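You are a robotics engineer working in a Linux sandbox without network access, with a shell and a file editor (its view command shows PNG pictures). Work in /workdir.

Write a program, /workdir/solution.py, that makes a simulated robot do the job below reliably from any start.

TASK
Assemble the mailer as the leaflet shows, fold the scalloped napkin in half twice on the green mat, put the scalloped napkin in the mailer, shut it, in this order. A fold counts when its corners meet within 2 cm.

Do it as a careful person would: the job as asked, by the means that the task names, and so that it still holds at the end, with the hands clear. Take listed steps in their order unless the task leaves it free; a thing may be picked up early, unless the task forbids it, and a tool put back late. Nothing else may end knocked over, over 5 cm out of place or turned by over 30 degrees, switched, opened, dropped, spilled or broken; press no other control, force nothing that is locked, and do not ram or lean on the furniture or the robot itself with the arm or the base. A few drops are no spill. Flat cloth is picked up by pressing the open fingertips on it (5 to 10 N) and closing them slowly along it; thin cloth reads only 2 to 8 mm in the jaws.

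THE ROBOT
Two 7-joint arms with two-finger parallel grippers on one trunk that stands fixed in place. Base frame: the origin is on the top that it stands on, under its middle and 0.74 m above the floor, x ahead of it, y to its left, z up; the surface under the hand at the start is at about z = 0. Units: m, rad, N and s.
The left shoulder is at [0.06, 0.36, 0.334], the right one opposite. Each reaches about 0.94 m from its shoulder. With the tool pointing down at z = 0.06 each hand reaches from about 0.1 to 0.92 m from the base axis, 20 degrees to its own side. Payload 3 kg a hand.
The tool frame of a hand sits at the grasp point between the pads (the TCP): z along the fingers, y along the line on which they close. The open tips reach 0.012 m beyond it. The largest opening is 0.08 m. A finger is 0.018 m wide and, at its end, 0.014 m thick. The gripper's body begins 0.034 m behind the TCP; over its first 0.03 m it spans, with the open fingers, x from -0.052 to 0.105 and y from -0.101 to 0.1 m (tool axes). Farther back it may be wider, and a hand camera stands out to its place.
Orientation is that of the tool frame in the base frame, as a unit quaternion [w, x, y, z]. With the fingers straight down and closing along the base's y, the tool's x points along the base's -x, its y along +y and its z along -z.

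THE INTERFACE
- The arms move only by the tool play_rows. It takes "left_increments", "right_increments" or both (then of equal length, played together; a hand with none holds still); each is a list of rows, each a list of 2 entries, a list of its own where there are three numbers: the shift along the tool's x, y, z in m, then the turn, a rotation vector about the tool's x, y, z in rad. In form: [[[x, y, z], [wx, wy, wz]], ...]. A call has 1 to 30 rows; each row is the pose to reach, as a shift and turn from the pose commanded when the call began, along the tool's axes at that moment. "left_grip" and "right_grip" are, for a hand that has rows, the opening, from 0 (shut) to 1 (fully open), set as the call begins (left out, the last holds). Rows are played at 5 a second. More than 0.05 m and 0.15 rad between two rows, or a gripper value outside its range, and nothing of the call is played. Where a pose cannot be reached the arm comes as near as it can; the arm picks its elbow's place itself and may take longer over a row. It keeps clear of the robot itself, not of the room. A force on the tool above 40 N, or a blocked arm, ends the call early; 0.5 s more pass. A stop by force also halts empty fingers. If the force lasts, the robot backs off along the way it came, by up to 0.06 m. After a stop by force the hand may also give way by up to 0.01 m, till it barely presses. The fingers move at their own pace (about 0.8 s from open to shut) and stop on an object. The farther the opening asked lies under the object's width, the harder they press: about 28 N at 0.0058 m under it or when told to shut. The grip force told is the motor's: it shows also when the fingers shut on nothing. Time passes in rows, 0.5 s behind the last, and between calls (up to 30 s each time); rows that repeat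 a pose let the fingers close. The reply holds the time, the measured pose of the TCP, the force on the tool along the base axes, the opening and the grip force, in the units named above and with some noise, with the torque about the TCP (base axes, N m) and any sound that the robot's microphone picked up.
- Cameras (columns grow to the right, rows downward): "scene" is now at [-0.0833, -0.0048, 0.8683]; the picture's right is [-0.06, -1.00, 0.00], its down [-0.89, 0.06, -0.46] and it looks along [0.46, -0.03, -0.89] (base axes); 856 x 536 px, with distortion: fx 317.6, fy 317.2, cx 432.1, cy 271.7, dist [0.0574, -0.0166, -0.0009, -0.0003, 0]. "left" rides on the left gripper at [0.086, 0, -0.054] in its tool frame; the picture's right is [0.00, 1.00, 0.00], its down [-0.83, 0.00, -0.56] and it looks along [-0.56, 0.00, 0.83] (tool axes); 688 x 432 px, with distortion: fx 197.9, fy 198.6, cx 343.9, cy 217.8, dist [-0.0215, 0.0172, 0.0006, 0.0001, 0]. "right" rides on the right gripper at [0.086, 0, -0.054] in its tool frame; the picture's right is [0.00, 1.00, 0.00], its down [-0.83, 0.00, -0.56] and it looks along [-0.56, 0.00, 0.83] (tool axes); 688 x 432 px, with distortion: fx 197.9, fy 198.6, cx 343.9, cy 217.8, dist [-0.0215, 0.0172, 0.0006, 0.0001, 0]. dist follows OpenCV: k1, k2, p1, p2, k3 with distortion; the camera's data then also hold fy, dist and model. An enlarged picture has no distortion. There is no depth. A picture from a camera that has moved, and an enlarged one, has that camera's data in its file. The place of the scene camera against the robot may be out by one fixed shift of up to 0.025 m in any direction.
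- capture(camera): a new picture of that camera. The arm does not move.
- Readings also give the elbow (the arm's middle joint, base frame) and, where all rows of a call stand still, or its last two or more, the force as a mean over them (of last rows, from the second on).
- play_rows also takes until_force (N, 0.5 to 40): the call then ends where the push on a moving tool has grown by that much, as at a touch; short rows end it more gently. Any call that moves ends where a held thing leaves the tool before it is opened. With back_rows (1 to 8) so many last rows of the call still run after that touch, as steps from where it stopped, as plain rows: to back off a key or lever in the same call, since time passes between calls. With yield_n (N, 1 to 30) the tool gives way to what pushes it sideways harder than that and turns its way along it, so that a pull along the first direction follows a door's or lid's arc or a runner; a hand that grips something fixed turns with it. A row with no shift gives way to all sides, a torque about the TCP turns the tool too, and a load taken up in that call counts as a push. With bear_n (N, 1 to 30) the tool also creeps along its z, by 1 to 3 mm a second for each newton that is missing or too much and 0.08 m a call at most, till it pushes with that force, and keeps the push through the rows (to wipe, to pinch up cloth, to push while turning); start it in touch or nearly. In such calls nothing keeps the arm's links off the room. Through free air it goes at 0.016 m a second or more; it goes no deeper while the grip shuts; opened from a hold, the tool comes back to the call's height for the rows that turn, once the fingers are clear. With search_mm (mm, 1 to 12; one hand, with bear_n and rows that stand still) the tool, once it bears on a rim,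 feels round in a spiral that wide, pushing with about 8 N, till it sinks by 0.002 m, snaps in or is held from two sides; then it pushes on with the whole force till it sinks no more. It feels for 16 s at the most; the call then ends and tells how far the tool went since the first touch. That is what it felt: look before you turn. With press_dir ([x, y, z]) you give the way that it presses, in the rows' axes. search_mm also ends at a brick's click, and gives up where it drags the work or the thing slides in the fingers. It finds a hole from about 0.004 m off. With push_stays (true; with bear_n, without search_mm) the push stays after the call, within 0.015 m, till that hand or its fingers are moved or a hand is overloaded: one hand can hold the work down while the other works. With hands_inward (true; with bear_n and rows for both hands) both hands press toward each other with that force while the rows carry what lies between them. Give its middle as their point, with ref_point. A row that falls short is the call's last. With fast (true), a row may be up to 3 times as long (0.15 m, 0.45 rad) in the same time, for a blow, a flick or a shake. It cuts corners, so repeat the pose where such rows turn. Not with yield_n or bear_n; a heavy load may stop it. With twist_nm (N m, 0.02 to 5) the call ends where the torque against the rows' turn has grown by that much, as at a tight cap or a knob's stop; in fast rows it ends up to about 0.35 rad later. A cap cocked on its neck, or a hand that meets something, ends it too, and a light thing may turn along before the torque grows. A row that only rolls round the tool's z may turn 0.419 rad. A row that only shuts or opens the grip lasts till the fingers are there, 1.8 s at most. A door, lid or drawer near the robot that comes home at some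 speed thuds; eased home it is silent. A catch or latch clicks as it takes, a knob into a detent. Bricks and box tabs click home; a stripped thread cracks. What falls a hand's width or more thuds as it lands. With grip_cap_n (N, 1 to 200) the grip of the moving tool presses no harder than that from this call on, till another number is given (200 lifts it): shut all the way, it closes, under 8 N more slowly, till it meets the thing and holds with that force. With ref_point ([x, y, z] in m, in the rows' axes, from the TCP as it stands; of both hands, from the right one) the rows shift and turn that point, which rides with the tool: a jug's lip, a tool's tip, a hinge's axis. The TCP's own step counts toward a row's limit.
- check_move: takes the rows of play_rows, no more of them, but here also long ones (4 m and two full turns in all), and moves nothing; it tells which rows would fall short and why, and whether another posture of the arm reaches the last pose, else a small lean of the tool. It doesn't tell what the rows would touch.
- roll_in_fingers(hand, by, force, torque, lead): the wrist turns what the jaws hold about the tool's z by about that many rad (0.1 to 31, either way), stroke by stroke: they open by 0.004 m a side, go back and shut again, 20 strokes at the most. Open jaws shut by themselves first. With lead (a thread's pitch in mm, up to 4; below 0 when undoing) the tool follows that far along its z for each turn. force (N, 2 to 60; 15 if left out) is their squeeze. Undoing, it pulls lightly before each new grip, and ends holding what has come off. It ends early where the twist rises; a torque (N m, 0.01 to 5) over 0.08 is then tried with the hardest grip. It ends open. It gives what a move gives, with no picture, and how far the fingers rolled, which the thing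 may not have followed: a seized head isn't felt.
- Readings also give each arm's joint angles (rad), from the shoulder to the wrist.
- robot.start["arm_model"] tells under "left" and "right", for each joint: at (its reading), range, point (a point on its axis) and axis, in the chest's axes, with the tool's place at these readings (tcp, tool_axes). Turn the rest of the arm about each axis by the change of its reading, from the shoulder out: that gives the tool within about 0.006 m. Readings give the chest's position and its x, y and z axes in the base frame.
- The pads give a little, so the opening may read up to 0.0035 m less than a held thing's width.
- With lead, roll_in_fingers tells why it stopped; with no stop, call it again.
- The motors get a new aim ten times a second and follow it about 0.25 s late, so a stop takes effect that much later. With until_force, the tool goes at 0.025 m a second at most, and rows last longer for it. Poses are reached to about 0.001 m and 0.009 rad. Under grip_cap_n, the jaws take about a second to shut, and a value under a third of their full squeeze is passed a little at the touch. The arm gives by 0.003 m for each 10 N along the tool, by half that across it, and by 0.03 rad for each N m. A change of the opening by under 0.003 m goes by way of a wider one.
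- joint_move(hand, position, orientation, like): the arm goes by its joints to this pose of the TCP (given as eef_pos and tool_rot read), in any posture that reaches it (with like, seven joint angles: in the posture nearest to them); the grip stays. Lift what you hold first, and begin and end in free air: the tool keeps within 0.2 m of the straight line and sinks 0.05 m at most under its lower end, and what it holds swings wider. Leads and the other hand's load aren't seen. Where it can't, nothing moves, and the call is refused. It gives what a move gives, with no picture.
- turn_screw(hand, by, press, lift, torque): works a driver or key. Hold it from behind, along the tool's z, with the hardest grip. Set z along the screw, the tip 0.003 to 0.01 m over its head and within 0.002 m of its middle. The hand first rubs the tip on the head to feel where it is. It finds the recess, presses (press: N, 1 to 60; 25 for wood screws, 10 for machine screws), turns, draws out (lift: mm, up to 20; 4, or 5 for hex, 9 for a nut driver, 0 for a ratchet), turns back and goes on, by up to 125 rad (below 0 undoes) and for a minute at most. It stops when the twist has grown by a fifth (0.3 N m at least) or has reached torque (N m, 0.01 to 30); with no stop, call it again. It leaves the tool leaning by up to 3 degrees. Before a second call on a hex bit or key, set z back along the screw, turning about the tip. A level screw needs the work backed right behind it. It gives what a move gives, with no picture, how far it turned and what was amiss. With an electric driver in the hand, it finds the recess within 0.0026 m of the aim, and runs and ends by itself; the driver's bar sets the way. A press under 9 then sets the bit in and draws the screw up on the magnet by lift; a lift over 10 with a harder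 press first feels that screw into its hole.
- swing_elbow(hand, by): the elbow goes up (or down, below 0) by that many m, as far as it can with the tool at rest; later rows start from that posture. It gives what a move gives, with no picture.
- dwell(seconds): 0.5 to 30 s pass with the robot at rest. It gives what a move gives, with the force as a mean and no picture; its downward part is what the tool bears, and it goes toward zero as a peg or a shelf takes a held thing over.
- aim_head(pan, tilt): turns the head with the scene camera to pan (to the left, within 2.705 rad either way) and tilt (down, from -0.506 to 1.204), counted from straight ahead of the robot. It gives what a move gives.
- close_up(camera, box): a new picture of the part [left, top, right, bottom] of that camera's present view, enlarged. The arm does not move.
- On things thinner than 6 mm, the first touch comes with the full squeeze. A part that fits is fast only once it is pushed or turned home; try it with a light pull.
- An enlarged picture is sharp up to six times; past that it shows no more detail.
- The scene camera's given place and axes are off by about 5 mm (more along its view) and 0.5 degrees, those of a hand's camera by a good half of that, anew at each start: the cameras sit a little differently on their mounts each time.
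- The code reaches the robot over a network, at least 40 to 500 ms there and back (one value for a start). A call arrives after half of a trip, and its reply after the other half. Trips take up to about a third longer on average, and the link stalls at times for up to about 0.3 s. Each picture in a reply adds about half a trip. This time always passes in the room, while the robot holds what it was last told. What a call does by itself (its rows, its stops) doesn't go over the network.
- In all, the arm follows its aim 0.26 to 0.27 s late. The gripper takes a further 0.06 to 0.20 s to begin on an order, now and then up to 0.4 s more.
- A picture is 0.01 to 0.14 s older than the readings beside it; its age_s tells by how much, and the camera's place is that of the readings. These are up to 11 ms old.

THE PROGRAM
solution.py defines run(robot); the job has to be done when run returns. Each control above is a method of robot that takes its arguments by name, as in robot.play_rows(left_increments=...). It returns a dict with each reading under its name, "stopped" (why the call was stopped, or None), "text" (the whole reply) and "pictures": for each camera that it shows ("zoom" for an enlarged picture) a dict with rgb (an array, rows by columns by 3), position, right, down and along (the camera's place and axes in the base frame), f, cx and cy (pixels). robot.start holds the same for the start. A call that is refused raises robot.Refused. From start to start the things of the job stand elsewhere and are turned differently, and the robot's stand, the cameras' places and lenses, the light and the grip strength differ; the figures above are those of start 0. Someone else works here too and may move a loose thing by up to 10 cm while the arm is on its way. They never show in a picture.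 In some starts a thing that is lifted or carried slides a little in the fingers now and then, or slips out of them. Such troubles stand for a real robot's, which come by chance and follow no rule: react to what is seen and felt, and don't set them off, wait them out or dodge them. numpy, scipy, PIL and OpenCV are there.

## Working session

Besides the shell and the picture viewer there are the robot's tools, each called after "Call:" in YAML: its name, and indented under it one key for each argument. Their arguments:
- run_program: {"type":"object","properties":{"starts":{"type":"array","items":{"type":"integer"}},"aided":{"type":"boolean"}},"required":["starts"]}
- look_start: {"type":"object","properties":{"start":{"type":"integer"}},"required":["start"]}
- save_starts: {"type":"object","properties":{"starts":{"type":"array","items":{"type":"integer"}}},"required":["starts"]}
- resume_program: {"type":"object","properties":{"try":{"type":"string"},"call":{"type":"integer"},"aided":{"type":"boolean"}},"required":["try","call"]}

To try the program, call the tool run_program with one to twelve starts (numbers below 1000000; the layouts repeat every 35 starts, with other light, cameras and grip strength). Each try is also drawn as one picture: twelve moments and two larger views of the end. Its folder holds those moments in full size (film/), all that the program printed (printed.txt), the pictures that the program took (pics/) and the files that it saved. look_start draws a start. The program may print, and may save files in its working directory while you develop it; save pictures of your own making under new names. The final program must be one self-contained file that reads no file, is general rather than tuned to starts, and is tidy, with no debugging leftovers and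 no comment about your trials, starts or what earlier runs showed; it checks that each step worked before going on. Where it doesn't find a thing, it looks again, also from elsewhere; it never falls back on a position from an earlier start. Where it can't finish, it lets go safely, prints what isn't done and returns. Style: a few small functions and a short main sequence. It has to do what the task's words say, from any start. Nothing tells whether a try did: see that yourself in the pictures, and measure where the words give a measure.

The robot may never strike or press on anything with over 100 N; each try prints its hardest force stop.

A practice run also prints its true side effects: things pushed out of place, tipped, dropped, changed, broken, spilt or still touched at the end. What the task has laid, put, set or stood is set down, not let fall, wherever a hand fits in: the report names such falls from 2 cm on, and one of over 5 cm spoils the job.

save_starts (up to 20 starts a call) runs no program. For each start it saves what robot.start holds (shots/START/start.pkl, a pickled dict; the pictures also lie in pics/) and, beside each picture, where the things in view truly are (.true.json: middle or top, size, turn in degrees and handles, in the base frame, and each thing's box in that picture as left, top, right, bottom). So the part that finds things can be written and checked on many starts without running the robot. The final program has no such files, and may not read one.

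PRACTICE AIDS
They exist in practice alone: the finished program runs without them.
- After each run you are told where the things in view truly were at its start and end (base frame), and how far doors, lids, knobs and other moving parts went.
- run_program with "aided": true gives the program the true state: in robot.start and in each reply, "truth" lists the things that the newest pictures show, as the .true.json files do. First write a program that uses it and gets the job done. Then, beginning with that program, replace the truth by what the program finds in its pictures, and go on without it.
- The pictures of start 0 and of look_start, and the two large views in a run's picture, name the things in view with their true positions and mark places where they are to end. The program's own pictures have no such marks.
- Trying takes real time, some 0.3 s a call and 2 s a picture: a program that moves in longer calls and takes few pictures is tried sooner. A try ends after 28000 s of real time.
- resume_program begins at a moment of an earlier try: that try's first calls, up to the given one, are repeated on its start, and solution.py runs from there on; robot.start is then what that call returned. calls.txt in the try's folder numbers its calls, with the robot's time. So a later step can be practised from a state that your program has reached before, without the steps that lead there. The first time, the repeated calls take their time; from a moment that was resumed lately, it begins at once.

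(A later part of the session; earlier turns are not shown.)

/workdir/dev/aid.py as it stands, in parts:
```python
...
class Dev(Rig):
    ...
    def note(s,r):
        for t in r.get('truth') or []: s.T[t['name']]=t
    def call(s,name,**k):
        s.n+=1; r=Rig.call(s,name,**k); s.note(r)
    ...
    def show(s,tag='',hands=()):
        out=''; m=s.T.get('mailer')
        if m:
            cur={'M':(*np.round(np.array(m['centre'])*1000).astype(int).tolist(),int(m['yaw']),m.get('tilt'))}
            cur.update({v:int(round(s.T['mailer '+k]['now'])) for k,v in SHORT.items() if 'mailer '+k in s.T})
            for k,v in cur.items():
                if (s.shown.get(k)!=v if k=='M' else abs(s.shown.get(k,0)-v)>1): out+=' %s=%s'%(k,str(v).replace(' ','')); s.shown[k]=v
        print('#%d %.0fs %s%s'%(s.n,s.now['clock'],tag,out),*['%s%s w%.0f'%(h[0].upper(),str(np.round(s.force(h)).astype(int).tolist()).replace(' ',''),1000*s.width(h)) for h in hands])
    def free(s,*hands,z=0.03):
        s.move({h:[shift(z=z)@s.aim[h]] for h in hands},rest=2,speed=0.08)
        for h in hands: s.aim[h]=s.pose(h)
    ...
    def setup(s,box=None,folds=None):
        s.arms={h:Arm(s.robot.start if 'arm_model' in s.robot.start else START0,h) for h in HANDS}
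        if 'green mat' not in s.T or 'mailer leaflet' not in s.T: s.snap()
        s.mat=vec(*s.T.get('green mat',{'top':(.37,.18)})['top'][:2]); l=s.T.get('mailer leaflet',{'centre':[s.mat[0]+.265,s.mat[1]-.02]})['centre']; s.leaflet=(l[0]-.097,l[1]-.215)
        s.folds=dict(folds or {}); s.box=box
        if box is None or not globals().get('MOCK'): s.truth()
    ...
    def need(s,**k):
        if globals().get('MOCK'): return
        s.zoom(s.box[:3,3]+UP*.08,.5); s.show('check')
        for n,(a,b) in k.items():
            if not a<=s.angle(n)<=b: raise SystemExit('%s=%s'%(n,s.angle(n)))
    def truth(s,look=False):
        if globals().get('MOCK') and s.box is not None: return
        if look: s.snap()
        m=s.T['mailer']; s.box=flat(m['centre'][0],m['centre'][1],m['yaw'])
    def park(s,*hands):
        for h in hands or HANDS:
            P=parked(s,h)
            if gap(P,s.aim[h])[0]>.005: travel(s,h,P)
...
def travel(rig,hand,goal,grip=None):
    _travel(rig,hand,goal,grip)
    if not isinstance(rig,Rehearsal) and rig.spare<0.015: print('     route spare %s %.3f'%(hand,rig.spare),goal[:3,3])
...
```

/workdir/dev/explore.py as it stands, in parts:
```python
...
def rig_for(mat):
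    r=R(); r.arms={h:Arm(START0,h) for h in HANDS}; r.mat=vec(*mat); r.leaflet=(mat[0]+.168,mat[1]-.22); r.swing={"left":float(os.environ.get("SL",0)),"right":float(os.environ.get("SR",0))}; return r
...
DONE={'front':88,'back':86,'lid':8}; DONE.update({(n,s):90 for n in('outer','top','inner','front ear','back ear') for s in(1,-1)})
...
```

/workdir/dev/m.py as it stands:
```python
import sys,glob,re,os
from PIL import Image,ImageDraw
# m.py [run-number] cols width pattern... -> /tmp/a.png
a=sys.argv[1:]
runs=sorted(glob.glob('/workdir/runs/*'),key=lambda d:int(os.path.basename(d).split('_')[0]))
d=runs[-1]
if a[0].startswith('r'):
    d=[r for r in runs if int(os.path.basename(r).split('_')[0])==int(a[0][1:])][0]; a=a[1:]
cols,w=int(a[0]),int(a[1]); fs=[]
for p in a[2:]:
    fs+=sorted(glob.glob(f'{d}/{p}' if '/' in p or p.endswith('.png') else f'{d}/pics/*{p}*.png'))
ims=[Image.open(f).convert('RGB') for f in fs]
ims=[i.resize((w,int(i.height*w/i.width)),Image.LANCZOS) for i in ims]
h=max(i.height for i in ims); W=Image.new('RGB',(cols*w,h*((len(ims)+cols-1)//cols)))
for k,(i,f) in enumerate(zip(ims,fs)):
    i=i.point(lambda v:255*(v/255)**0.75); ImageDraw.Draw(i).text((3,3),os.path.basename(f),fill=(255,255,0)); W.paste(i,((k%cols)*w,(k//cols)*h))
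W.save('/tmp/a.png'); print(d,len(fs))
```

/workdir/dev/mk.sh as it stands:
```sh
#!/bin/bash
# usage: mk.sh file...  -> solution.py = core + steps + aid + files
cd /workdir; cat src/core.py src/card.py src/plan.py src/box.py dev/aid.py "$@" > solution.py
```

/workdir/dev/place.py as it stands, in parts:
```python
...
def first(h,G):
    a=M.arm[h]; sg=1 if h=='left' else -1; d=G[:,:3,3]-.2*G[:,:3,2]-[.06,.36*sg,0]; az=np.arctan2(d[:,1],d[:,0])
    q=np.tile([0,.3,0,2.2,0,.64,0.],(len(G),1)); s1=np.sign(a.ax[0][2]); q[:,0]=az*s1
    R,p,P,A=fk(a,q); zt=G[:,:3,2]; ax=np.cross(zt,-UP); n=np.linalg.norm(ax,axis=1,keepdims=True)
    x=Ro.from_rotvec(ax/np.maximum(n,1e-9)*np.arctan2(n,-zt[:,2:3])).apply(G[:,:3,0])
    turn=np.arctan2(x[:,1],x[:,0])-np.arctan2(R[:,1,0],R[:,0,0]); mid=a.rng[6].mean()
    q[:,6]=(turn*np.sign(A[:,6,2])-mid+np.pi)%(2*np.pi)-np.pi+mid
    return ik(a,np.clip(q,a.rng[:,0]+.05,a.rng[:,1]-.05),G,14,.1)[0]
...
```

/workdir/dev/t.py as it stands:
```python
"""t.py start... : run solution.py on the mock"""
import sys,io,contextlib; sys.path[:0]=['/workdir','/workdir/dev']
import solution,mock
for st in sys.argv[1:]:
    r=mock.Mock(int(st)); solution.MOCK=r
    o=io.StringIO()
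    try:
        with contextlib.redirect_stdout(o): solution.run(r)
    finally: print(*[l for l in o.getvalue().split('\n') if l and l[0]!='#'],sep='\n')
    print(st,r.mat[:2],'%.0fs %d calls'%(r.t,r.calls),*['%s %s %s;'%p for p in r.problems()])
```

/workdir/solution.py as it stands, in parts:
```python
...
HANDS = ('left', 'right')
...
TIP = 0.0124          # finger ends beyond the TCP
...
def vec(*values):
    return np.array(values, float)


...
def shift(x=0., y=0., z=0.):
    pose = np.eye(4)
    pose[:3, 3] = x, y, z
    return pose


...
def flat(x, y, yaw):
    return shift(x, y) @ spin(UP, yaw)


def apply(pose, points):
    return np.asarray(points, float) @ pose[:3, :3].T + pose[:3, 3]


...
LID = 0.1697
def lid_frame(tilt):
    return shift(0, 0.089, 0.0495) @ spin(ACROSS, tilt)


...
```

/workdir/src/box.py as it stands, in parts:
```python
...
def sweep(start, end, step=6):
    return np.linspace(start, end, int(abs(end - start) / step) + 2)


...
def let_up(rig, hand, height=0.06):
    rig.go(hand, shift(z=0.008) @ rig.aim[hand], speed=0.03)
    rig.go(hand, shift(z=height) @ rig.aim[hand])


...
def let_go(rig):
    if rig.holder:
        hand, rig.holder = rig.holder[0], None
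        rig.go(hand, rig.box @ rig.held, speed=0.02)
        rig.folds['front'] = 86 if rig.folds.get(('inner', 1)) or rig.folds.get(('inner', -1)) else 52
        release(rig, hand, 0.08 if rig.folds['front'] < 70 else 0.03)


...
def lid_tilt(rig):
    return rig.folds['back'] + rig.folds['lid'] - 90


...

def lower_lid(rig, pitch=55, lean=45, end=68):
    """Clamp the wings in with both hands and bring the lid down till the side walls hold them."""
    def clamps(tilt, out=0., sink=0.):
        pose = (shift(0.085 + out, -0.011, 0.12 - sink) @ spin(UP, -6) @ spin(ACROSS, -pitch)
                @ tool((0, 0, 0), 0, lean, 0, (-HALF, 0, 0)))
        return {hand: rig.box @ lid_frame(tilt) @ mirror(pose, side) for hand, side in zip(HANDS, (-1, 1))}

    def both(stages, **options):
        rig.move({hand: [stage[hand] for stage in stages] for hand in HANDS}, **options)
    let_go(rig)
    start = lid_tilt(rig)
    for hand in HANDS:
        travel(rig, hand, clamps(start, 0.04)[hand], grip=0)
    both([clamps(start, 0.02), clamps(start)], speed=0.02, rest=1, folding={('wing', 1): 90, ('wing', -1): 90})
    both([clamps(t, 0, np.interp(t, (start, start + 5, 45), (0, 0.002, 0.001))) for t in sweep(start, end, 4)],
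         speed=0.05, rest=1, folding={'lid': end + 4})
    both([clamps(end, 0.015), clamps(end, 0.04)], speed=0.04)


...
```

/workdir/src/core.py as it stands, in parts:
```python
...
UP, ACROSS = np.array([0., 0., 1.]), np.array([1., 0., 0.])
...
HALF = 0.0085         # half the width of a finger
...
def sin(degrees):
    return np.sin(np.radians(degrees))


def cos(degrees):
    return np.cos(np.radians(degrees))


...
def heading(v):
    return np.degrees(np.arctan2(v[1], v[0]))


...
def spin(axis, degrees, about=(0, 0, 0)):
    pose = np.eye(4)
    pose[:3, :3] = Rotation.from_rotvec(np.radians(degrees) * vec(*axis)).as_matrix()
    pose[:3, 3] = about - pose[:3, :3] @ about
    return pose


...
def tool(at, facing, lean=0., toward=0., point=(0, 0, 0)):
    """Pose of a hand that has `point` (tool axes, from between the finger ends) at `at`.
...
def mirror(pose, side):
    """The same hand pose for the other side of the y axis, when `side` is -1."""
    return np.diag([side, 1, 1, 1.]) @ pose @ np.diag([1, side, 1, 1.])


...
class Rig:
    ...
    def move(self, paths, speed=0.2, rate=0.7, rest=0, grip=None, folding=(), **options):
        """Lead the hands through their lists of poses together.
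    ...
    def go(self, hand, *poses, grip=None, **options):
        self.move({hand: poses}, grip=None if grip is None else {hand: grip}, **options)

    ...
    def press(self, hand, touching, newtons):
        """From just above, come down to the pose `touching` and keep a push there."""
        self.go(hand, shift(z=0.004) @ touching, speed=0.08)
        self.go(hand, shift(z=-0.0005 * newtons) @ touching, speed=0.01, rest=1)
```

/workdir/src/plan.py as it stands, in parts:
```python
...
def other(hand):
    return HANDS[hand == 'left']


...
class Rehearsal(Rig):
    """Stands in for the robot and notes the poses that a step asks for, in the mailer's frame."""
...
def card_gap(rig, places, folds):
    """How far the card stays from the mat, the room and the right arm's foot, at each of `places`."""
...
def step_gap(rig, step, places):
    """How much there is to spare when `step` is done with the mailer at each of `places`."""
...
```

View /workdir/runs/048_start12/film.png

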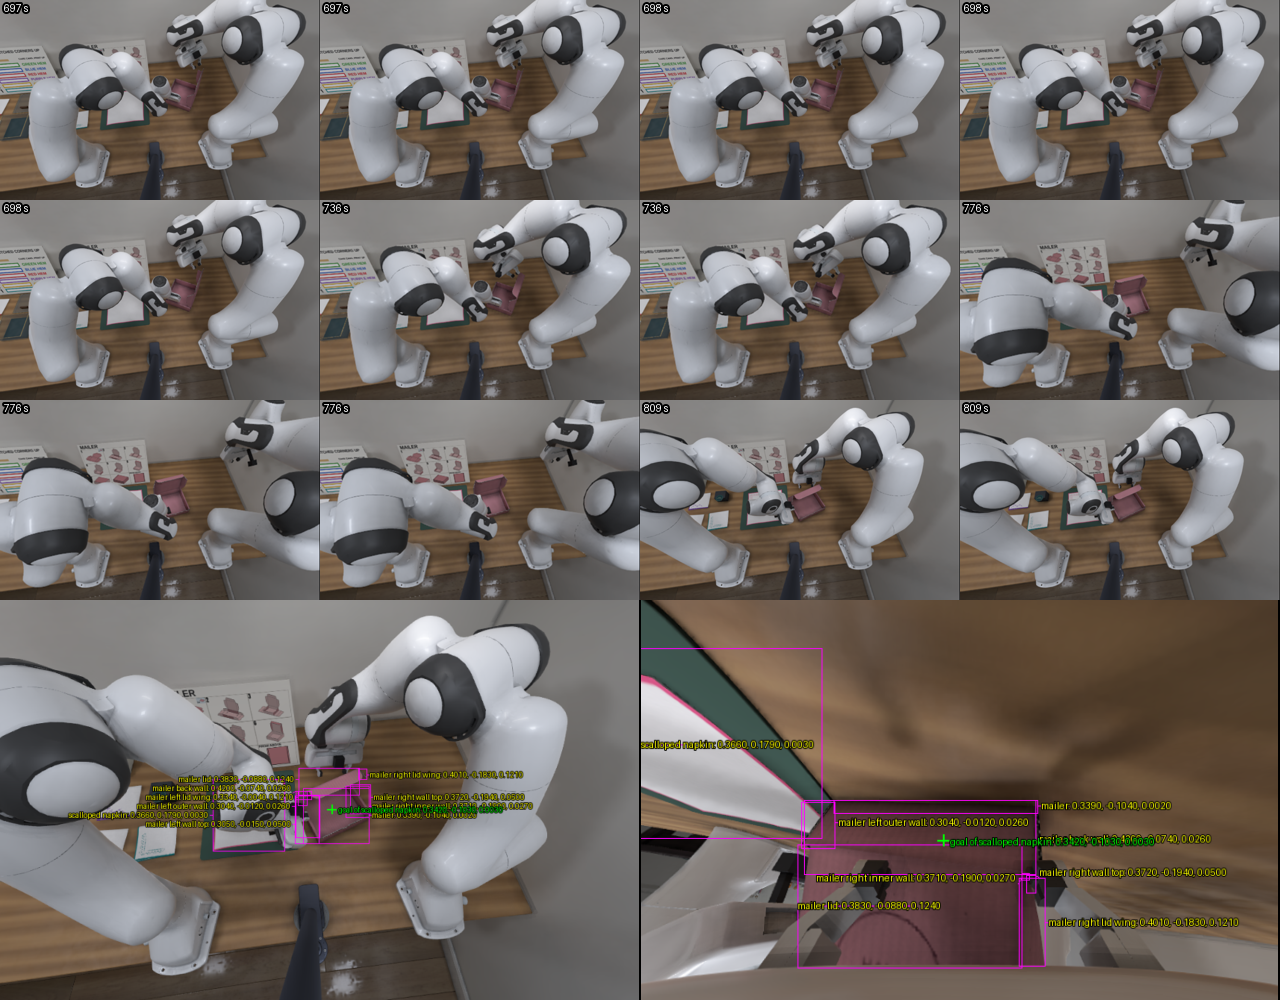

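```bash
cd /workdir; cat > /tmp/e.py <<'E'
import sys,json; sys.path[:0]=['/workdir','/workdir/dev']
from solution import *
def load(r): return [json.loads(l) for l in open(f'runs/{r}_start12/joints.jsonl')]
def mom(l,hand,p,axis):
    F=vec(*l[hand+'_ft_force']); T=vec(*l[hand+'_torque']); P=vec(*l[hand+'_eef_pos'])
    return (T+np.cross(P-p,F))@axis
for run,ts,box,hand,pt,ax in (('046',(625,629,631),flat(.491,-.261,280),'right',(.087,0,.1),(0,0,1)),('046',(686,690,693),flat(.4,-.228,150),'right',(-.087,0,.1),(0,0,1)),('048',(726,730,732),flat(.371,-.231,150),'right',(0,0,LID),(1,0,0))):
    Lf=box@lid_frame(4)
    for l in load(run):
        if any(abs(l['clock']-t)<.6 for t in ts): print(run,l['clock'],mom(l,hand,apply(Lf,pt),Lf[:3,:3]@ax),l[hand+'_ft_force'],l[hand+'_torque'])
box=flat(.339,-.14,279)
for l in load('048'):
    if 789<l['clock']<800:
        for h in HANDS:
            w,x,y,z=l[h+'_tool_rot']; P=shift(*l[h+'_eef_pos']); P[:3,:3]=Rotation.from_quat([x,y,z,w]).as_matrix()
            print(l['clock'],h,'tip',apply(np.linalg.inv(box)@P,(0,0,TIP)),'F',box[:3,:3].T@l[h+'_ft_force'],'T',box[:3,:3].T@l[h+'_torque'])
E
python3 /tmp/e.py; python3 dev/m.py r48 2 640 'pics/*zoom.png' film/11_809s.png
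```

```text
046 625.2 0.07531736648662714 [3.4, -1.6, 0.1] [-0.01, -0.25, 0.04]
046 629.1 0.05157839927025494 [1.6, -1.7, -0.8] [0.0, -0.18, 0.01]
046 631.4 0.02585294471751655 [0.0, 0.0, 0.2] [-0.08, -0.02, 0.02]
046 686.5 -0.13334485781817984 [2.4, -2.9, 1.7] [-0.24, 0.1, -0.05]
046 690.5 -0.08001259500933917 [1.7, -2.2, 0.8] [-0.15, 0.07, -0.02]
046 692.9 0.024529804809207655 [0.0, -0.3, 0.3] [-0.07, 0.07, 0.03]
048 725.7 -0.11135620741643285 [-0.7, 1.6, 0.4] [-0.01, -0.21, -0.07]
048 729.6 -0.1686051544394102 [-0.1, 0.3, 1.5] [0.02, -0.23, 0.0]
048 731.9 -0.033668763784700385 [0.4, 0.3, 0.7] [-0.03, -0.1, 0.03]
789.8 left tip [-0.1319  0.0609  0.1658] F [-0.7852 -0.4831 -0.3   ] T [ 0.0244  0.0265 -0.03  ]
789.8 right tip [0.1286 0.0664 0.1658] F [-0.265   0.2445 -0.5   ] T [-0.0031 -0.0198  0.01  ]
792.9 left tip [-0.0939  0.0628  0.166 ] F [-4.1541 -0.6583  0.5   ] T [-0.0296  0.0047 -0.01  ]
792.9 right tip [0.0904 0.066  0.1659] F [ 5.708  -0.3978 -0.6   ] T [ 0.0083 -0.0114  0.01  ]
797.6 left tip [-0.0908 -0.0251  0.0778] F [-3.5097 -1.0641  0.3   ] T [ 0.0198 -0.0031  0.02  ]
797.6 right tip [ 0.0923 -0.0231  0.0782] F [3.3121 1.0954 1.8   ] T [ 0.013   0.0182 -0.02  ]
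799.7 left tip [-0.1304 -0.0273  0.0782] F [-0.4782  0.177   0.2   ] T [-0.0395  0.0063 -0.03  ]
799.7 right tip [ 0.1304 -0.023   0.0783] F [-0.1555  0.9358 -0.4   ] T [ 0.0052 -0.0312  0.02  ]
/workdir/runs/048_start12 3
```

View /tmp/a.png

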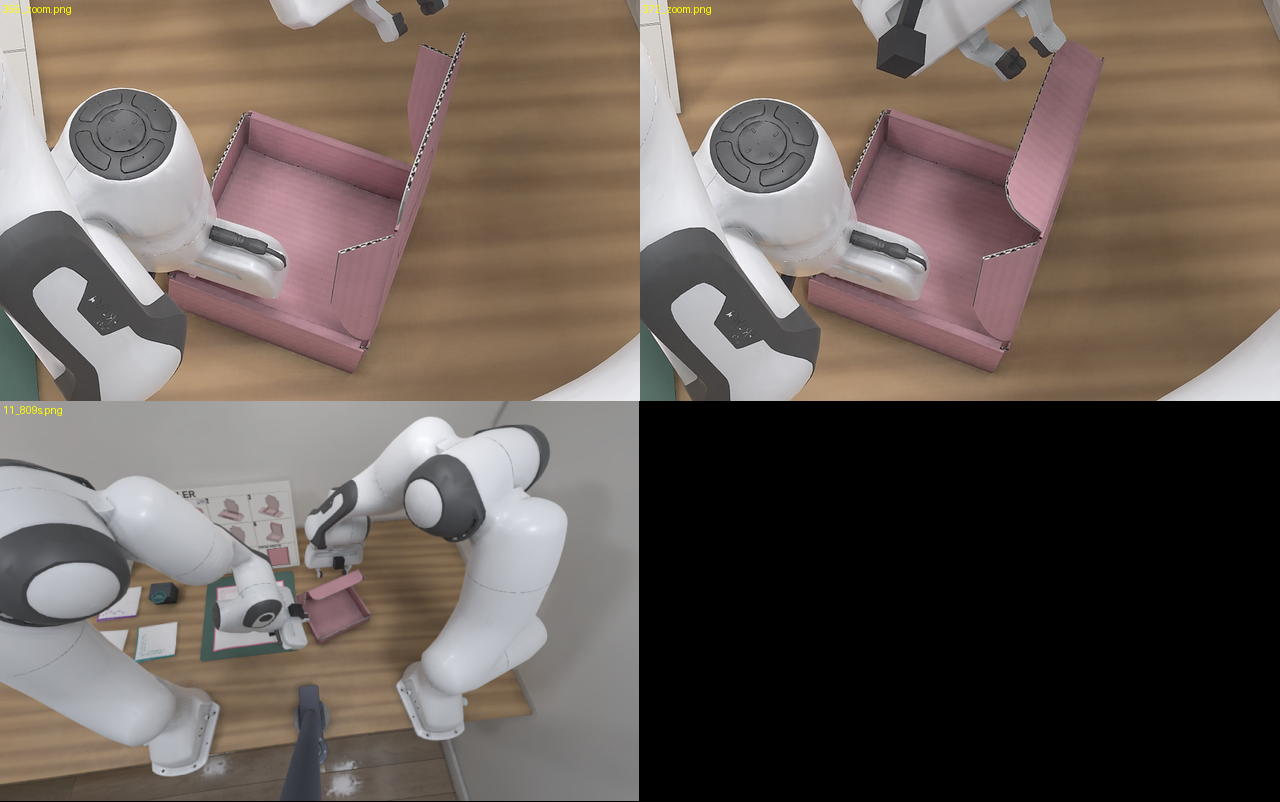

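```bash
cd /workdir; cat > /tmp/e.py <<'E'
import sys,json; sys.path[:0]=['/workdir','/workdir/dev']
from solution import *
def load(r): return [json.loads(l) for l in open(f'runs/{r}_start12/joints.jsonl')]
box=flat(.34,-.139,280)
for l in load('048'):
    if 799<l['clock']:
        for h in ['right']:
            w,x,y,z=l[h+'_tool_rot']; P=shift(*l[h+'_eef_pos']); P[:3,:3]=Rotation.from_quat([x,y,z,w]).as_matrix(); P=np.linalg.inv(box)@P
            print(l['clock'],h,'tip',apply(P,(0,0,TIP)),'y',P[:3,1],'z',P[:3,2],'F',box[:3,:3].T@l[h+'_ft_force'],l['right_joint angles'])
E
python3 /tmp/e.py
```

```text
799.7 right tip [ 0.1308 -0.0264  0.0783] y [-0.048  -0.9977 -0.0472] z [-0.7696  0.0671 -0.635 ] F [-0.1392  0.9384 -0.4   ] [-0.251, 0.079, 0.14, 2.857, 1.211, 0.929, -2.946]
801.9 right tip [ 0.1304 -0.0268  0.1137] y [-0.0511 -0.9976 -0.0469] z [-0.7662  0.0693 -0.6389] F [0.2143 0.0638 0.2   ] [-0.253, -0.079, 0.133, 2.901, 1.141, 0.99, -2.827]
804.2 right tip [-0.0004  0.1121  0.1081] y [ 0.9777 -0.0358 -0.2071] z [-0.2057 -0.3647 -0.9081] F [-0.1449  0.3302  0.    ] [0.351, 0.269, 0.103, 2.3, 0.351, 0.915, -3.129]
805.8 right tip [-0.0008  0.1132  0.0584] y [ 0.9772 -0.0446 -0.2078] z [-0.2094 -0.3691 -0.9055] F [-1.2396 -0.6953  3.7   ] [0.344, 0.393, 0.113, 2.283, 0.367, 0.819, -3.156]
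807.2 right tip [-0.0003  0.1133  0.0574] y [ 0.9793 -0.0365 -0.1992] z [-0.1985 -0.3672 -0.9087] F [-0.0347 -0.197  11.3   ] [0.347, 0.393, 0.112, 2.283, 0.356, 0.813, -3.15]
808.8 right tip [-0.0002  0.1175  0.0552] y [ 0.9828 -0.0391 -0.1805] z [-0.1822 -0.3667 -0.9123] F [ 0.3535 -0.8747  2.6   ] [0.354, 0.407, 0.106, 2.265, 0.332, 0.817, -3.124]
```

```bash
cd /workdir
python3 - <<'E'
s=open('src/box.py').read()
a=s.index("def lower_lid"); 
s=s[:a]+'''def lower_lid(rig, pitch=55, lean=45, end=78, stay=63):
    """Clamp the wings in with both hands and bring the lid down till the side walls hold them."""
    def clamps(tilt, out=0., sink=0.):
        pose = (shift(0.0855 + out, -0.005, 0.135 - sink) @ spin(UP, -6) @ spin(ACROSS, -pitch)
                @ tool((0, 0, 0), 0, lean, 0, (-HALF, 0, 0)))
        return {hand: rig.box @ lid_frame(tilt) @ mirror(pose, side) for hand, side in zip(HANDS, (-1, 1))}

    def both(stages, **options):
        rig.move({hand: [stage[hand] for stage in stages] for hand in HANDS}, **options)
    let_go(rig)
    start = lid_tilt(rig)
    for hand in HANDS:
        travel(rig, hand, clamps(start, 0.04)[hand], grip=0)
    both([clamps(start, 0.02), clamps(start)], speed=0.02, rest=1, folding={('wing', 1): 90, ('wing', -1): 90})
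    both([clamps(t, 0, np.interp(t, (start, start + 5, 45), (0, 0.002, 0.001))) for t in sweep(start, end, 4)],
         speed=0.05, rest=1, folding={'lid': end + 4})
    rig.call('dwell', seconds=5)
    both([clamps(t) for t in sweep(end, stay, 4)], speed=0.05, rest=1, folding={'lid': stay})
    both([clamps(stay, 0.015), clamps(stay, 0.04)], speed=0.03)


def tuck_in(rig, hand, stop_lean=15, toward=90, side=-1):
    """With the other hand as a stop behind the mailer, curl the tuck in behind the front wall and press the lid shut."""
    def curling(tilt, out=0.):
        pose = spin(ACROSS, -90) @ tool((0, -0.166 - out, -0.02), 0, 32, -90, (0, 0.02, 0))
        return rig.box @ lid_frame(tilt) @ mirror(pose, side)

    def on_lid(z):
        return rig.box @ mirror(tool((0, -0.07, z), 0, 0, 0, (0, -0.0266, 0)), side)
    stop = rig.box @ tool((0, 0.092, 0.03), 90, stop_lean, toward, (-HALF, 0, 0))
    travel(rig, other(hand), shift(*0.012 * rig.box[:3, 1]) @ stop, grip=0.08)
    rig.go(other(hand), stop, speed=0.03)
    travel(rig, hand, curling(50, 0.022), grip=0.04)
    rig.go(hand, *[curling(t, 0.022) for t in sweep(50, 68)], speed=0.05, rest=1)
    rig.go(hand, curling(68), speed=0.03, rest=1, folding={'tuck': 102})
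    rig.go(hand, *[curling(t) for t in sweep(68, 80, 3)], speed=0.02, rest=1, folding={'lid': 84})
    rig.go(hand, curling(80, 0.015), on_lid(0.11), speed=0.05)
    rig.go(hand, on_lid(0.06), speed=0.04)
    rig.press(hand, on_lid(0.0511), 8)
    rig.call('dwell', seconds=4)
    let_up(rig, hand)
    rig.go(other(hand), shift(*0.015 * rig.box[:3, 1]) @ stop, speed=0.05)
    rig.folds.update(lid=90, tuck=90)


def shut_lid(rig, pitch, side):
    lower_lid(rig, pitch)
    tuck_in(rig, 'left', 25, 60, side)
'''
open('src/box.py','w').write(s)
E
cat > dev/f8.py <<'E'
@guarded
def run(robot):
    F={'front':85,'back':86,'lid':9,('wing',1):60,('wing',-1):60,'tuck':58}; F.update({(n,s):90 for n in('outer','top','inner','front ear','back ear') for s in(1,-1)})
    r=Dev(robot); r.setup(flat(.34,-.139,280),F)
    lower_lid(r,65); r.need(lw=(80,110)); r.truth()
    tuck_in(r,'left',25,60,1); r.need()
    r.park(); r.call('dwell',seconds=10); r.need()
E
dev/mk.sh dev/f8.py; timeout 500 python3 dev/t.py 12 2>&1 | tail -5
```

```text
     route spare left -0.055 [ 0.2944 -0.147   0.1645]
12 [0.37 0.18] 92s 33 calls travel:9 arms wrist/bulge -0.061; travel:10 l joint4 0.048; travel:10 arms wrist/bulge -0.062; both:1 l pole 0.017; both:1 l joint5 0.02; tuck_in:12 arms wrist/bulge -0.062; tuck_in:13 arms j6/bulge 0.011; tuck_in:14 arms j6/bulge 0.012; let_up:2 arms wrist/fore 0.02;
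```

Call:
resume_program:
  try: "048_start12"
  call: 322
  aided: true

```text
start 12: the program crashed; ended at 820 s after 19 calls; force stops 0; side effects: none; picture: runs/049_start12/film.png
truly, at the start (base frame, m): mailer middle [0.408, -0.252, 0.002], turned 174.0 degrees; scalloped napkin middle [0.366, 0.179, 0.003], its own corners [[0.237, 0.301, 0.004], [0.243, 0.056, 0.004], [0.49, 0.061, 0.004], [0.484, 0.305, 0.004]], 100% lying open; green mat top [0.37, 0.18, 0.003], turned -90.0 degrees; mailer inside top [0.408, -0.256, 0.003], turned 174.0 degrees; mailer leaflet middle [0.639, 0.206, 0.133], turned -88.0 degrees; mailer left outer wall middle [0.53, -0.265, 0.002], turned to 0.0 degrees (shut 90.0, open 0.0); mailer back wall middle [0.396, -0.362, 0.002], turned to -0.0 degrees (shut 90.0, open 0.0); mailer left wall top middle [0.557, -0.269, 0.002], turned to 0.0 degrees (shut 90.0, open 0.0); mailer front wall middle [0.421, -0.142, 0.002], turned to 0.0 degrees (shut 90.0, open 0.0); mailer left back ear middle [0.529, -0.375, 0.002], turned to 0.0 degrees (shut 90.0, open 0.0); mailer left inner wall middle [0.584, -0.271, 0.002], turned to 0.0 degrees (shut 90.0, open 0.0); mailer left front ear middle [0.553, -0.158, 0.002], turned to -0.0 degrees (shut 90.0, open 0.0); mailer right outer wall middle [0.287, -0.238, 0.002], turned to 0.0 degrees (shut 90.0, open 0.0); mailer right wall top middle [0.259, -0.235, 0.002], turned to 0.0 degrees (shut 90.0, open 0.0); mailer right back ear middle [0.263, -0.346, 0.002], turned to 0.0 degrees (shut 90.0, open 0.0); mailer right front ear middle [0.287, -0.128, 0.002], turned to -0.0 degrees (shut 90.0, open 0.0)
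truly, at the end (base frame, m): mailer middle [0.339, -0.14, 0.002], turned -81.0 degrees; scalloped napkin middle [0.366, 0.179, 0.003], its own corners [[0.237, 0.301, 0.004], [0.243, 0.056, 0.004], [0.49, 0.061, 0.004], [0.484, 0.305, 0.004]], 100% lying open; green mat top [0.37, 0.18, 0.003], turned -90.0 degrees; mailer inside top [0.343, -0.139, 0.003], turned -81.0 degrees; mailer back wall middle [0.425, -0.126, 0.026], turned to 87.2 degrees (shut 90.0, open 0.0); mailer left lid wing middle [0.334, -0.051, 0.096], turned to 83.9 degrees (shut 90.0, open 0.0); mailer left wall top middle [0.323, -0.046, 0.05], turned to 81.2 degrees (shut 90.0, open 0.0); mailer lid middle [0.363, -0.136, 0.105], turned to 51.5 degrees (shut 90.0, open 0.0); mailer left back ear middle [0.371, -0.038, 0.026], turned to 89.7 degrees (shut 90.0, open 0.0); mailer left front ear middle [0.274, -0.054, 0.028], turned to 89.8 degrees (shut 90.0, open 0.0); mailer left outer wall middle [0.323, -0.043, 0.026], turned to 89.4 degrees (shut 90.0, open 0.0); mailer left inner wall middle [0.324, -0.05, 0.027], turned to 97.8 degrees (shut 90.0, open 0.0); mailer right inner wall middle [0.354, -0.23, 0.027], turned to 99.7 degrees (shut 90.0, open 0.0); mailer right wall top middle [0.354, -0.234, 0.05], turned to 79.3 degrees (shut 90.0, open 0.0); mailer right lid wing middle [0.362, -0.226, 0.096], turned to 84.1 degrees (shut 90.0, open 0.0); mailer right outer wall middle [0.355, -0.237, 0.026], turned to 89.5 degrees (shut 90.0, open 0.0)
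truly, parts that move: mailer left outer wall turns from 90 (shut) to 0 (open) degrees: 0 at the start, 0 to 89.5 on the way, 89.4 at the end; mailer back wall turns from 90 (shut) to 0 (open) degrees: -0 at the start, -0 to 87.2 on the way, 87.2 at the end; mailer left wall top turns from 90 (shut) to 0 (open) degrees: 0 at the start, 0 to 81.2 on the way, 81.2 at the end; mailer front wall turns from 90 (shut) to 0 (open) degrees: 0 at the start, 0 to 84.9 on the way, 84.9 at the end; mailer left back ear turns from 90 (shut) to 0 (open) degrees: 0 at the start, 0 to 89.7 on the way, 89.7 at the end; mailer left inner wall turns from 90 (shut) to 0 (open) degrees: 0 at the start, 0 to 97.9 on the way, 97.8 at the end; mailer left front ear turns from 90 (shut) to 0 (open) degrees: -0 at the start, -0 to 89.8 on the way, 89.8 at the end; mailer right outer wall turns from 90 (shut) to 0 (open) degrees: 0 at the start, 0 to 89.5 on the way, 89.5 at the end
 F=85 B=86 lfe=90 rfe=90 lbe=90 lo=90 lt=81 li=98 ro=90 rt=79 ri=100 lid=8 lw=59 rw=61 tk=56 L[0,0,0] w0
#3 784s jm l dq 0.01 
#4 785s travel:10 rbe=90 L[0,0,0] w0
#5 787s travel:7 R[0,0,0] w0
#6 790s jm r dq 0.01 
#7 791s travel:10 R[-1,0,0] w0
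#8 794s both:1 M=(341,-139,2,-80,0) lw=95 rw=96 L[-1,7,1] w0 R[1,-7,0] w0
#9 799s both:1 M=(341,-138,3,-81,1) L[-1,5,-1] w0 R[2,-4,2] w0
     !! left hand out of reach, approached as far as the arm can: row 19 (row 19: joint 5 at its end (1 is at the shoulder); short by 0.006 m and 0.035 rad)
#10 805s lower_lid:16 L[-1,5,0] w0 R[1,-4,2] w0
#11 807s both:1 M=(340,-138,3,-81,1) lid=57 lw=97 L[-1,5,0] w0 R[0,-5,1] w0
#12 809s both:1 M=(339,-140,2,-81,0) lw=84 rw=84
#13 809s check
#14 812s travel:7 R[0,1,0] w80
#15 815s jm r dq 0.02 
#16 816s travel:10 lid=52 R[1,0,-1] w80
#17 818s tuck_in:10 L[-1,-1,-1] w0
#18 820s travel:7 L[0,0,0] w40
Traceback (most recent call last):
  File "solution.py", line 964, in g
    try: f(robot)
         ~^^^^^^^
  File "solution.py", line 972, in run
    tuck_in(r,'left',25,60,1); r.need()
    ~~~~~~~^^^^^^^^^^^^^^^^^^
  File "solution.py", line 859, in tuck_in
    travel(rig, hand, curling(50, 0.022), grip=0.04)
    ~~~~~~^^^^^^^^^^^^^^^^^^^^^^^^^^^^^^^^^^^^^^^^^^
  File "solution.py", line 958, in travel
    _travel(rig,hand,goal,grip)
    ~~~~~~~^^^^^^^^^^^^^^^^^^^^
  File "solution.py", line 425, in travel
    rig.swing_to(hand, pose, q)
    ~~~~~~~~~~~~^^^^^^^^^^^^^^^
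  File "solution.py", line 169, in swing_to
    stopped = self.call('joint_move', hand=hand, position=pose[:3, 3].tolist(), orientation=turn.tolist(),
              ~~~~~~~~~^^^^^^^^^^^^^^^^^^^^^^^^^^^^^^^^^^^^^^^^^^^^^^^^^^^^^^^^^^^^^^^^^^^^^^^^^^^^^^^^^^^
  File "solution.py", line 886, in call
    s.n+=1; r=Rig.call(s,name,**k); s.note(r)
              ~~~~~~~~^^^^^^^^^^^^
  File "solution.py", line 100, in call
    reply = getattr(self.robot, control)(**arguments)
Refused: it found no way there; nothing moved
```

```bash
cd /workdir; python3 - <<'E'
s=open('src/box.py').read()
a=s.index("def tuck_in"); 
s=s[:a]+'''def tuck_in(rig, hand, side, stop_lean=25, toward=60, camera=0, lean=0):
    """With the other hand as a stop behind the mailer, curl the tuck in behind the front wall and press the lid shut."""
    def curling(tilt, out=0.):
        pose = tool((0.005, -0.166 - out, -0.02), camera, 32, -90, (0, 0.02 * cos(camera), 0))
        pose = spin(pose[:3, 1] * cos(camera), lean, pose[:3, 3] + TIP * pose[:3, 2]) @ pose
        return rig.box @ lid_frame(tilt) @ mirror(spin(ACROSS, -90) @ pose, side)

    def on_lid(z):
        return rig.box @ mirror(tool((0.005, -0.07, z), camera, lean, 180, (0, -0.0266 * cos(camera), 0)), side)
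    stop = rig.box @ mirror(tool((0.035, 0.092, 0.03), 90, stop_lean, toward, (-HALF, 0, 0)), side)
    travel(rig, other(hand), shift(*0.012 * rig.box[:3, 1]) @ stop, grip=0.08)
    rig.go(other(hand), stop, speed=0.03)
    travel(rig, hand, curling(46, 0.022), grip=0.04)
    rig.go(hand, *[curling(t, 0.022) for t in sweep(46, 68)], speed=0.05, rest=1, folding={'lid': 72})
    rig.go(hand, curling(68), speed=0.03, rest=1, folding={'tuck': 102})
    rig.go(hand, *[curling(t) for t in sweep(68, 80, 3)], speed=0.02, rest=1, folding={'lid': 84})
    rig.go(hand, curling(80, 0.015), on_lid(0.11), speed=0.05)
    rig.go(hand, on_lid(0.06), speed=0.04)
    rig.press(hand, on_lid(0.0511), 8)
    rig.call('dwell', seconds=4)
    let_up(rig, hand)
    rig.go(other(hand), shift(*0.015 * rig.box[:3, 1]) @ stop, speed=0.05)
    rig.folds.update(lid=90, tuck=90)
'''
open('src/box.py','w').write(s)
E
dev/mk.sh dev/f8.py; cat > /tmp/e.py <<'E'
import sys; sys.path[:0]=['/workdir','/workdir/dev']
from explore import *
F=dict(DONE); F.update({('wing',1):60,('wing',-1):60,'tuck':58})
G=dict(F); G['lid']=55
t=Rehearsal(G); tuck_in(t,'left',1,25,60,0,15); print([ (np.round(m[1][:3,2],2)) for m in t.moments[2:3]], t.moments[-2][1][:3,2])
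for mat in ((.32,.03),(.37,.28)):
    r=rig_for(mat); r.leaflet=(mat[0]+.168,mat[1]-.25); r.folds=F
    places=np.array([flat(x,mat[1]-y,yaw) for x in np.arange(.3,.56,.04) for y in np.arange(.28,.52,.04) for yaw in range(210,311,20)])
    places=places[card_gap(r,places,F)>.01]
    low={v:step_gap(r,lambda g:lower_lid(g,*v),places) for v in ((55,45),(65,45),(55,35),(45,35))}
    L=np.max(list(low.values()),0); keep=L>.02; places=places[keep]; print(mat,{k:(round(v.max(),3),(v>.03).sum()) for k,v in low.items()},sorted({round(heading(p[:,0]))%360 for p in places}))
    r.folds=G; out=[]
    for v in itertools.product((('left',1),('right',-1)),((25,60),(30,40),(25,90)),(0,180),(0,15)):
        sp=np.minimum(step_gap(r,lambda g:tuck_in(g,*v[0],*v[1],*v[2:]),places),L[keep]); i=sp.argmax()
        out.append((sp[i],v,(sp>.025).sum(),np.round(places[i][:2,3]-(0,mat[1]),2),round(heading(places[i][:,0]))%360))
    for o in sorted(out,key=lambda o:-o[0])[:7]: print('  %.3f'%o[0],*o[1:])
E
time python3 /tmp/e.py
```

```text
[array([ 0.26,  0.08, -0.96])] [ 0.2588 -0.     -0.9659]
(0.32, 0.03) {(55, 45): (np.float64(0.029), np.int64(0)), (65, 45): (np.float64(0.037), np.int64(1)), (55, 35): (np.float64(0.023), np.int64(0)), (45, 35): (np.float64(0.025), np.int64(0))} [270]
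  0.025 (('left', 1), (30, 40), 0, 15) 1 [ 0.34 -0.32] 270
  0.025 (('left', 1), (30, 40), 180, 15) 1 [ 0.34 -0.32] 270
  -0.010 (('left', 1), (25, 60), 0, 15) 0 [ 0.34 -0.32] 270
  -0.010 (('left', 1), (25, 60), 180, 15) 0 [ 0.34 -0.32] 270
  -0.025 (('left', 1), (30, 40), 0, 0) 0 [ 0.34 -0.32] 270
  -0.025 (('left', 1), (30, 40), 180, 0) 0 [ 0.34 -0.32] 270
  -0.039 (('left', 1), (25, 60), 0, 0) 0 [ 0.3 -0.4] 270
(0.37, 0.28) {(55, 45): (np.float64(0.039), np.int64(2)), (65, 45): (np.float64(0.031), np.int64(1)), (55, 35): (np.float64(0.034), np.int64(2)), (45, 35): (np.float64(0.04), np.int64(2))} [270]
  0.039 (('left', 1), (30, 40), 0, 15) 3 [ 0.38 -0.32] 270
  0.033 (('left', 1), (30, 40), 180, 15) 4 [ 0.38 -0.32] 270
  0.023 (('left', 1), (25, 60), 0, 15) 0 [ 0.38 -0.32] 270
  0.019 (('left', 1), (25, 60), 180, 15) 0 [ 0.38 -0.36] 270
  0.019 (('right', -1), (30, 40), 0, 0) 0 [ 0.38 -0.4 ] 270
  0.018 (('left', 1), (30, 40), 0, 0) 0 [ 0.34 -0.28] 270
  0.018 (('left', 1), (30, 40), 180, 0) 0 [ 0.34 -0.28] 270
real	0m7.050s
user	0m6.742s
sys	0m0.216s
```

```bash
cd /workdir; python3 - <<'E'
s=open('dev/aid.py').read()
s=s.replace("            for k,v in cur.items():","""            for k in('mailer left lid wing','mailer right lid wing','mailer lid'):
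                if k in s.fresh and s.folds.get('tuck'):
                    z=s.T[k]['centre'][2]-.0495; d=0 if k=='mailer lid' else .019*sin(s.T[k]['now']); l=.085 if k=='mailer lid' else .082
                    cur['tilt']=round(np.degrees(np.arccos(np.clip(z/np.hypot(l,d),-1,1))-np.arctan2(d,l)))
            for k,v in cur.items():""")
s=s.replace("        for t in r.get('truth') or []: s.T[t['name']]=t","        for t in r.get('truth') or []: s.T[t['name']]=t\n        s.fresh={t['name'] for t in r.get('truth') or []}")
open('dev/aid.py','w').write(s)
s=open('src/box.py').read()
s=s.replace("shift(0.0855 + out, -0.005, 0.135 - sink)","shift(0.085 + out, -0.002, 0.135 - sink)")
s=s.replace('''    both([clamps(t, 0, np.interp(t, (start, start + 5, 45), (0, 0.002, 0.001))) for t in sweep(start, end, 4)],
         speed=0.05, rest=1, folding={'lid': end + 4})
''','''    for a, b in ((start, 20), (20, 40), (40, 60), (60, end)):
      both([clamps(t, 0, np.interp(t, (start, start + 5, 45), (0, 0.002, 0.001))) for t in sweep(a, b, 4)],
         speed=0.05, rest=1, folding={'lid': b + 4})
''')
open('src/box.py','w').write(s)
E
sed -i "s/tuck_in(r,'left',25,60,1)/tuck_in(r,'left',1,30,40,0,15)/; s/lower_lid(r,65)/lower_lid(r,62)/" dev/f8.py; dev/mk.sh dev/f8.py; timeout 500 python3 dev/t.py 12 2>&1 | tail -5
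```

```text
     route spare left 0.002 [ 0.3028 -0.1474  0.1733]
12 [0.37 0.18] 97s 36 calls travel:9 arms body/bulge 0.017; travel:10 l joint4 0.048; travel:10 arms body/bulge 0.017; both:1 l reach -0.01; both:1 l pole 0.017; both:1 l joint5 0.02; tuck_in:13 arms body/bulge 0.017;
```

Call:
resume_program:
  try: "048_start12"
  call: 322
  aided: true

```text
start 12: the program ran to its end; ended at 889 s after 44 calls; force stops 0; side effects: none; picture: runs/050_start12/film.png
truly, at the start (base frame, m): mailer middle [0.408, -0.252, 0.002], turned 174.0 degrees; scalloped napkin middle [0.366, 0.179, 0.003], its own corners [[0.237, 0.301, 0.004], [0.243, 0.056, 0.004], [0.49, 0.061, 0.004], [0.484, 0.305, 0.004]], 100% lying open; green mat top [0.37, 0.18, 0.003], turned -90.0 degrees; mailer inside top [0.408, -0.256, 0.003], turned 174.0 degrees; mailer leaflet middle [0.639, 0.206, 0.133], turned -88.0 degrees; mailer left outer wall middle [0.53, -0.265, 0.002], turned to 0.0 degrees (shut 90.0, open 0.0); mailer back wall middle [0.396, -0.362, 0.002], turned to -0.0 degrees (shut 90.0, open 0.0); mailer left wall top middle [0.557, -0.269, 0.002], turned to 0.0 degrees (shut 90.0, open 0.0); mailer front wall middle [0.421, -0.142, 0.002], turned to 0.0 degrees (shut 90.0, open 0.0); mailer left back ear middle [0.529, -0.375, 0.002], turned to 0.0 degrees (shut 90.0, open 0.0); mailer left inner wall middle [0.584, -0.271, 0.002], turned to 0.0 degrees (shut 90.0, open 0.0); mailer left front ear middle [0.553, -0.158, 0.002], turned to -0.0 degrees (shut 90.0, open 0.0); mailer right outer wall middle [0.287, -0.238, 0.002], turned to 0.0 degrees (shut 90.0, open 0.0); mailer right wall top middle [0.259, -0.235, 0.002], turned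 to 0.0 degrees (shut 90.0, open 0.0); mailer right back ear middle [0.263, -0.346, 0.002], turned to 0.0 degrees (shut 90.0, open 0.0); mailer right front ear middle [0.287, -0.128, 0.002], turned to -0.0 degrees (shut 90.0, open 0.0)
truly, at the end (base frame, m): mailer middle [0.35, -0.229, 0.002], turned -75.0 degrees; scalloped napkin middle [0.366, 0.179, 0.003], its own corners [[0.237, 0.301, 0.004], [0.243, 0.056, 0.004], [0.49, 0.061, 0.004], [0.484, 0.305, 0.004]], 100% lying open; green mat top [0.37, 0.18, 0.003], turned -90.0 degrees; mailer inside top [0.354, -0.228, 0.003], turned -75.0 degrees; mailer right wall top middle [0.376, -0.321, 0.05], turned to 79.3 degrees (shut 90.0, open 0.0); mailer leaflet middle [0.639, 0.206, 0.133], turned -88.0 degrees; teal hemmed napkin middle [0.294, 0.486, 0.002], its own corners [[0.229, 0.543, 0.001], [0.228, 0.538, 0.002], [0.233, 0.539, 0.003], [0.234, 0.541, 0.003]], 27% lying open; seal block middle [0.465, 0.475, 0.025], turned -90.0 degrees; mailer right lid wing middle [0.371, -0.314, 0.037], turned to 88.3 degrees (shut 90.0, open 0.0); mailer right outer wall middle [0.376, -0.324, 0.026], turned to 89.5 degrees (shut 90.0, open 0.0); mailer right inner wall middle [0.375, -0.317, 0.027], turned to 99.7 degrees (shut 90.0, open 0.0); mailer right back ear middle [0.422, -0.308, 0.026], turned to 89.7 degrees (shut 90.0, open 0.0); mailer right front ear middle [0.328, -0.334, 0.028], turned to 89.6 degrees (shut 90.0, open 0.0); mailer lid middle [0.354, -0.228, 0.054], turned to 89.1 degrees (shut 90.0, open 0.0); mailer tuck flap middle [0.255, -0.255, 0.048], turned to 34.3 degrees (shut 90.0, open 0.0); mailer back wall middle [0.435, -0.206, 0.026], turned to 87.9 degrees (shut 90.0, open 0.0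)
truly, parts that move: mailer left outer wall turns from 90 (shut) to 0 (open) degrees: 0 at the start, 0 to 89.5 on the way, 89.5 at the end; mailer back wall turns from 90 (shut) to 0 (open) degrees: -0 at the start, -0 to 87.9 on the way, 87.9 at the end; mailer left wall top turns from 90 (shut) to 0 (open) degrees: 0 at the start, 0 to 81.3 on the way, 81.3 at the end; mailer front wall turns from 90 (shut) to 0 (open) degrees: 0 at the start, 0 to 84.9 on the way, 84.9 at the end; mailer left back ear turns from 90 (shut) to 0 (open) degrees: 0 at the start, 0 to 89.7 on the way, 89.7 at the end; mailer left inner wall turns from 90 (shut) to 0 (open) degrees: 0 at the start, 0 to 97.8 on the way, 97.8 at the end; mailer left front ear turns from 90 (shut) to 0 (open) degrees: -0 at the start, -0 to 89.8 on the way, 89.8 at the end; mailer right outer wall turns from 90 (shut) to 0 (open) degrees: 0 at the start, 0 to 89.5 on the way, 89.5 at the end
#2 779s travel:7 M=(340,-139,2,-80,0) F=85 B=86 lfe=90 rfe=90 lbe=90 lo=90 lt=81 li=98 rt=79 ri=100 lid=8 lw=59 rw=61 tk=56 tilt=6 L[0,0,0] w0
#3 784s jm l dq 0.00 
#4 785s travel:10 L[0,0,0] w0
#5 787s travel:7 R[0,1,0] w0
#6 790s jm r dq 0.00 
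#7 791s travel:10 rbe=90 ro=90 R[-1,0,0] w0
#8 794s both:1 M=(341,-140,2,-80,0) lw=92 rw=94 L[-2,8,2] w0 R[1,-8,1] w0
#9 796s both:1 M=(342,-139,2,-80,0) lid=23 lw=95 rw=96 tilt=19 L[-1,8,2] w0 R[-1,-7,2] w0
#10 799s both:1 M=(341,-140,2,-80,0) lid=40 tilt=37 L[-1,8,3] w0 R[1,-8,-1] w0
#11 801s both:1 lid=60 tilt=57 L[-2,7,2] w0 R[2,-7,-1] w0
#12 805s both:1 M=(341,-138,4,-81,2) tilt=73 L[-2,7,0] w0 R[2,-8,1] w0
     !! left hand out of reach, approached as far as the arm can: row 6 (row 6: joint 5 at its end (1 is at the shoulder); short by 0.005 m and 0.035 rad)
#13 811s lower_lid:17 M=(341,-138,4,-80,1) L[-1,7,0] w0 R[2,-6,1] w0
#14 813s both:1 M=(340,-137,4,-81,1) lid=62 lw=97 tilt=58 L[-2,8,0] w0 R[2,-8,1] w0
#15 816s both:1 M=(340,-140,2,-81,0) lw=86 rw=86 tilt=56
#16 816s check
#17 819s travel:7 R[0,0,0] w80
#18 821s jm r dq 0.01 
#19 823s travel:10 B=88 tilt=59 R[0,0,0] w80
#20 824s tuck_in:11
#21 826s travel:7 L[0,0,-1] w40
#22 830s jm l dq 0.03 
#23 833s jm l dq 0.05 
#24 834s travel:10 M=(339,-226,2,-68,0) lid=52 lw=84 rw=84 tilt=49 L[1,1,0] w40
     route spare left -0.001 [ 0.3027 -0.1477  0.1733]
#25 837s tuck_in:13 M=(340,-223,2,-70,0) lid=75 lw=88 tilt=72
#26 839s tuck_in:14 M=(353,-228,2,-75,0) lid=78 rw=88 tilt=75
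#27 842s tuck_in:15 lid=89 tk=35 tilt=87 L[0,0,6] w40
#28 844s tuck_in:16 M=(350,-228,2,-75,0) lid=80 tk=44 tilt=77
#29 847s tuck_in:17 M=(350,-229,2,-75,0) lid=88 tilt=86
#30 848s tuck_in:18 tk=41 L[0,-2,4] w40
#31 850s tuck_in:18 lid=90 tk=20 tilt=88 L[-2,3,11] w40
#32 855s tuck_in:19 tk=18 L[-1,2,10] w40
#33 856s let_up:1 tk=29
#34 857s let_up:2 tk=34
#35 859s tuck_in:21
#36 859s check
#37 861s travel:7
#38 866s jm l dq 0.01 
#39 868s travel:10
#40 870s travel:7
#41 876s jm r dq 0.00 
#42 877s travel:10
#43 888s run:6
#44 888s check
```

```bash
cd /workdir
python3 - <<'E'
s=open('src/box.py').read()
s=s.replace('''    for a, b in ((start, 20), (20, 40), (40, 60), (60, end)):
      both([clamps(t, 0, np.interp(t, (start, start + 5, 45), (0, 0.002, 0.001))) for t in sweep(a, b, 4)],
         speed=0.05, rest=1, folding={'lid': b + 4})
''','''    both([clamps(t, 0, np.interp(t, (start, start + 5, 45), (0, 0.002, 0.001))) for t in sweep(start, end, 4)],
         speed=0.05, rest=1, folding={'lid': end + 4})
''')
s=s.replace('''    both([clamps(stay, 0.015), clamps(stay, 0.04)], speed=0.03)
''','''    both([clamps(stay, 0.015)], speed=0.02)
    both([clamps(stay, 0.04), clamps(20, 0.04)], speed=0.12)
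''')
open('src/box.py','w').write(s)
E
sed -i "s/tuck_in(r,'left',1,30,40,0,15)/tuck_in(r,'left',1,30,40,180,15)/" dev/f8.py; dev/mk.sh dev/f8.py; timeout 500 python3 dev/t.py 12 2>&1 | tail -5
```

```text
12 [0.37 0.18] 92s 34 calls travel:9 arms body/bulge 0.007; travel:10 l joint4 0.048; travel:10 arms body/j6 0.008; both:1 l reach -0.01; both:1 l pole 0.017; both:1 l joint5 0.02; tuck_in:13 arms body/j6 0.008;
```

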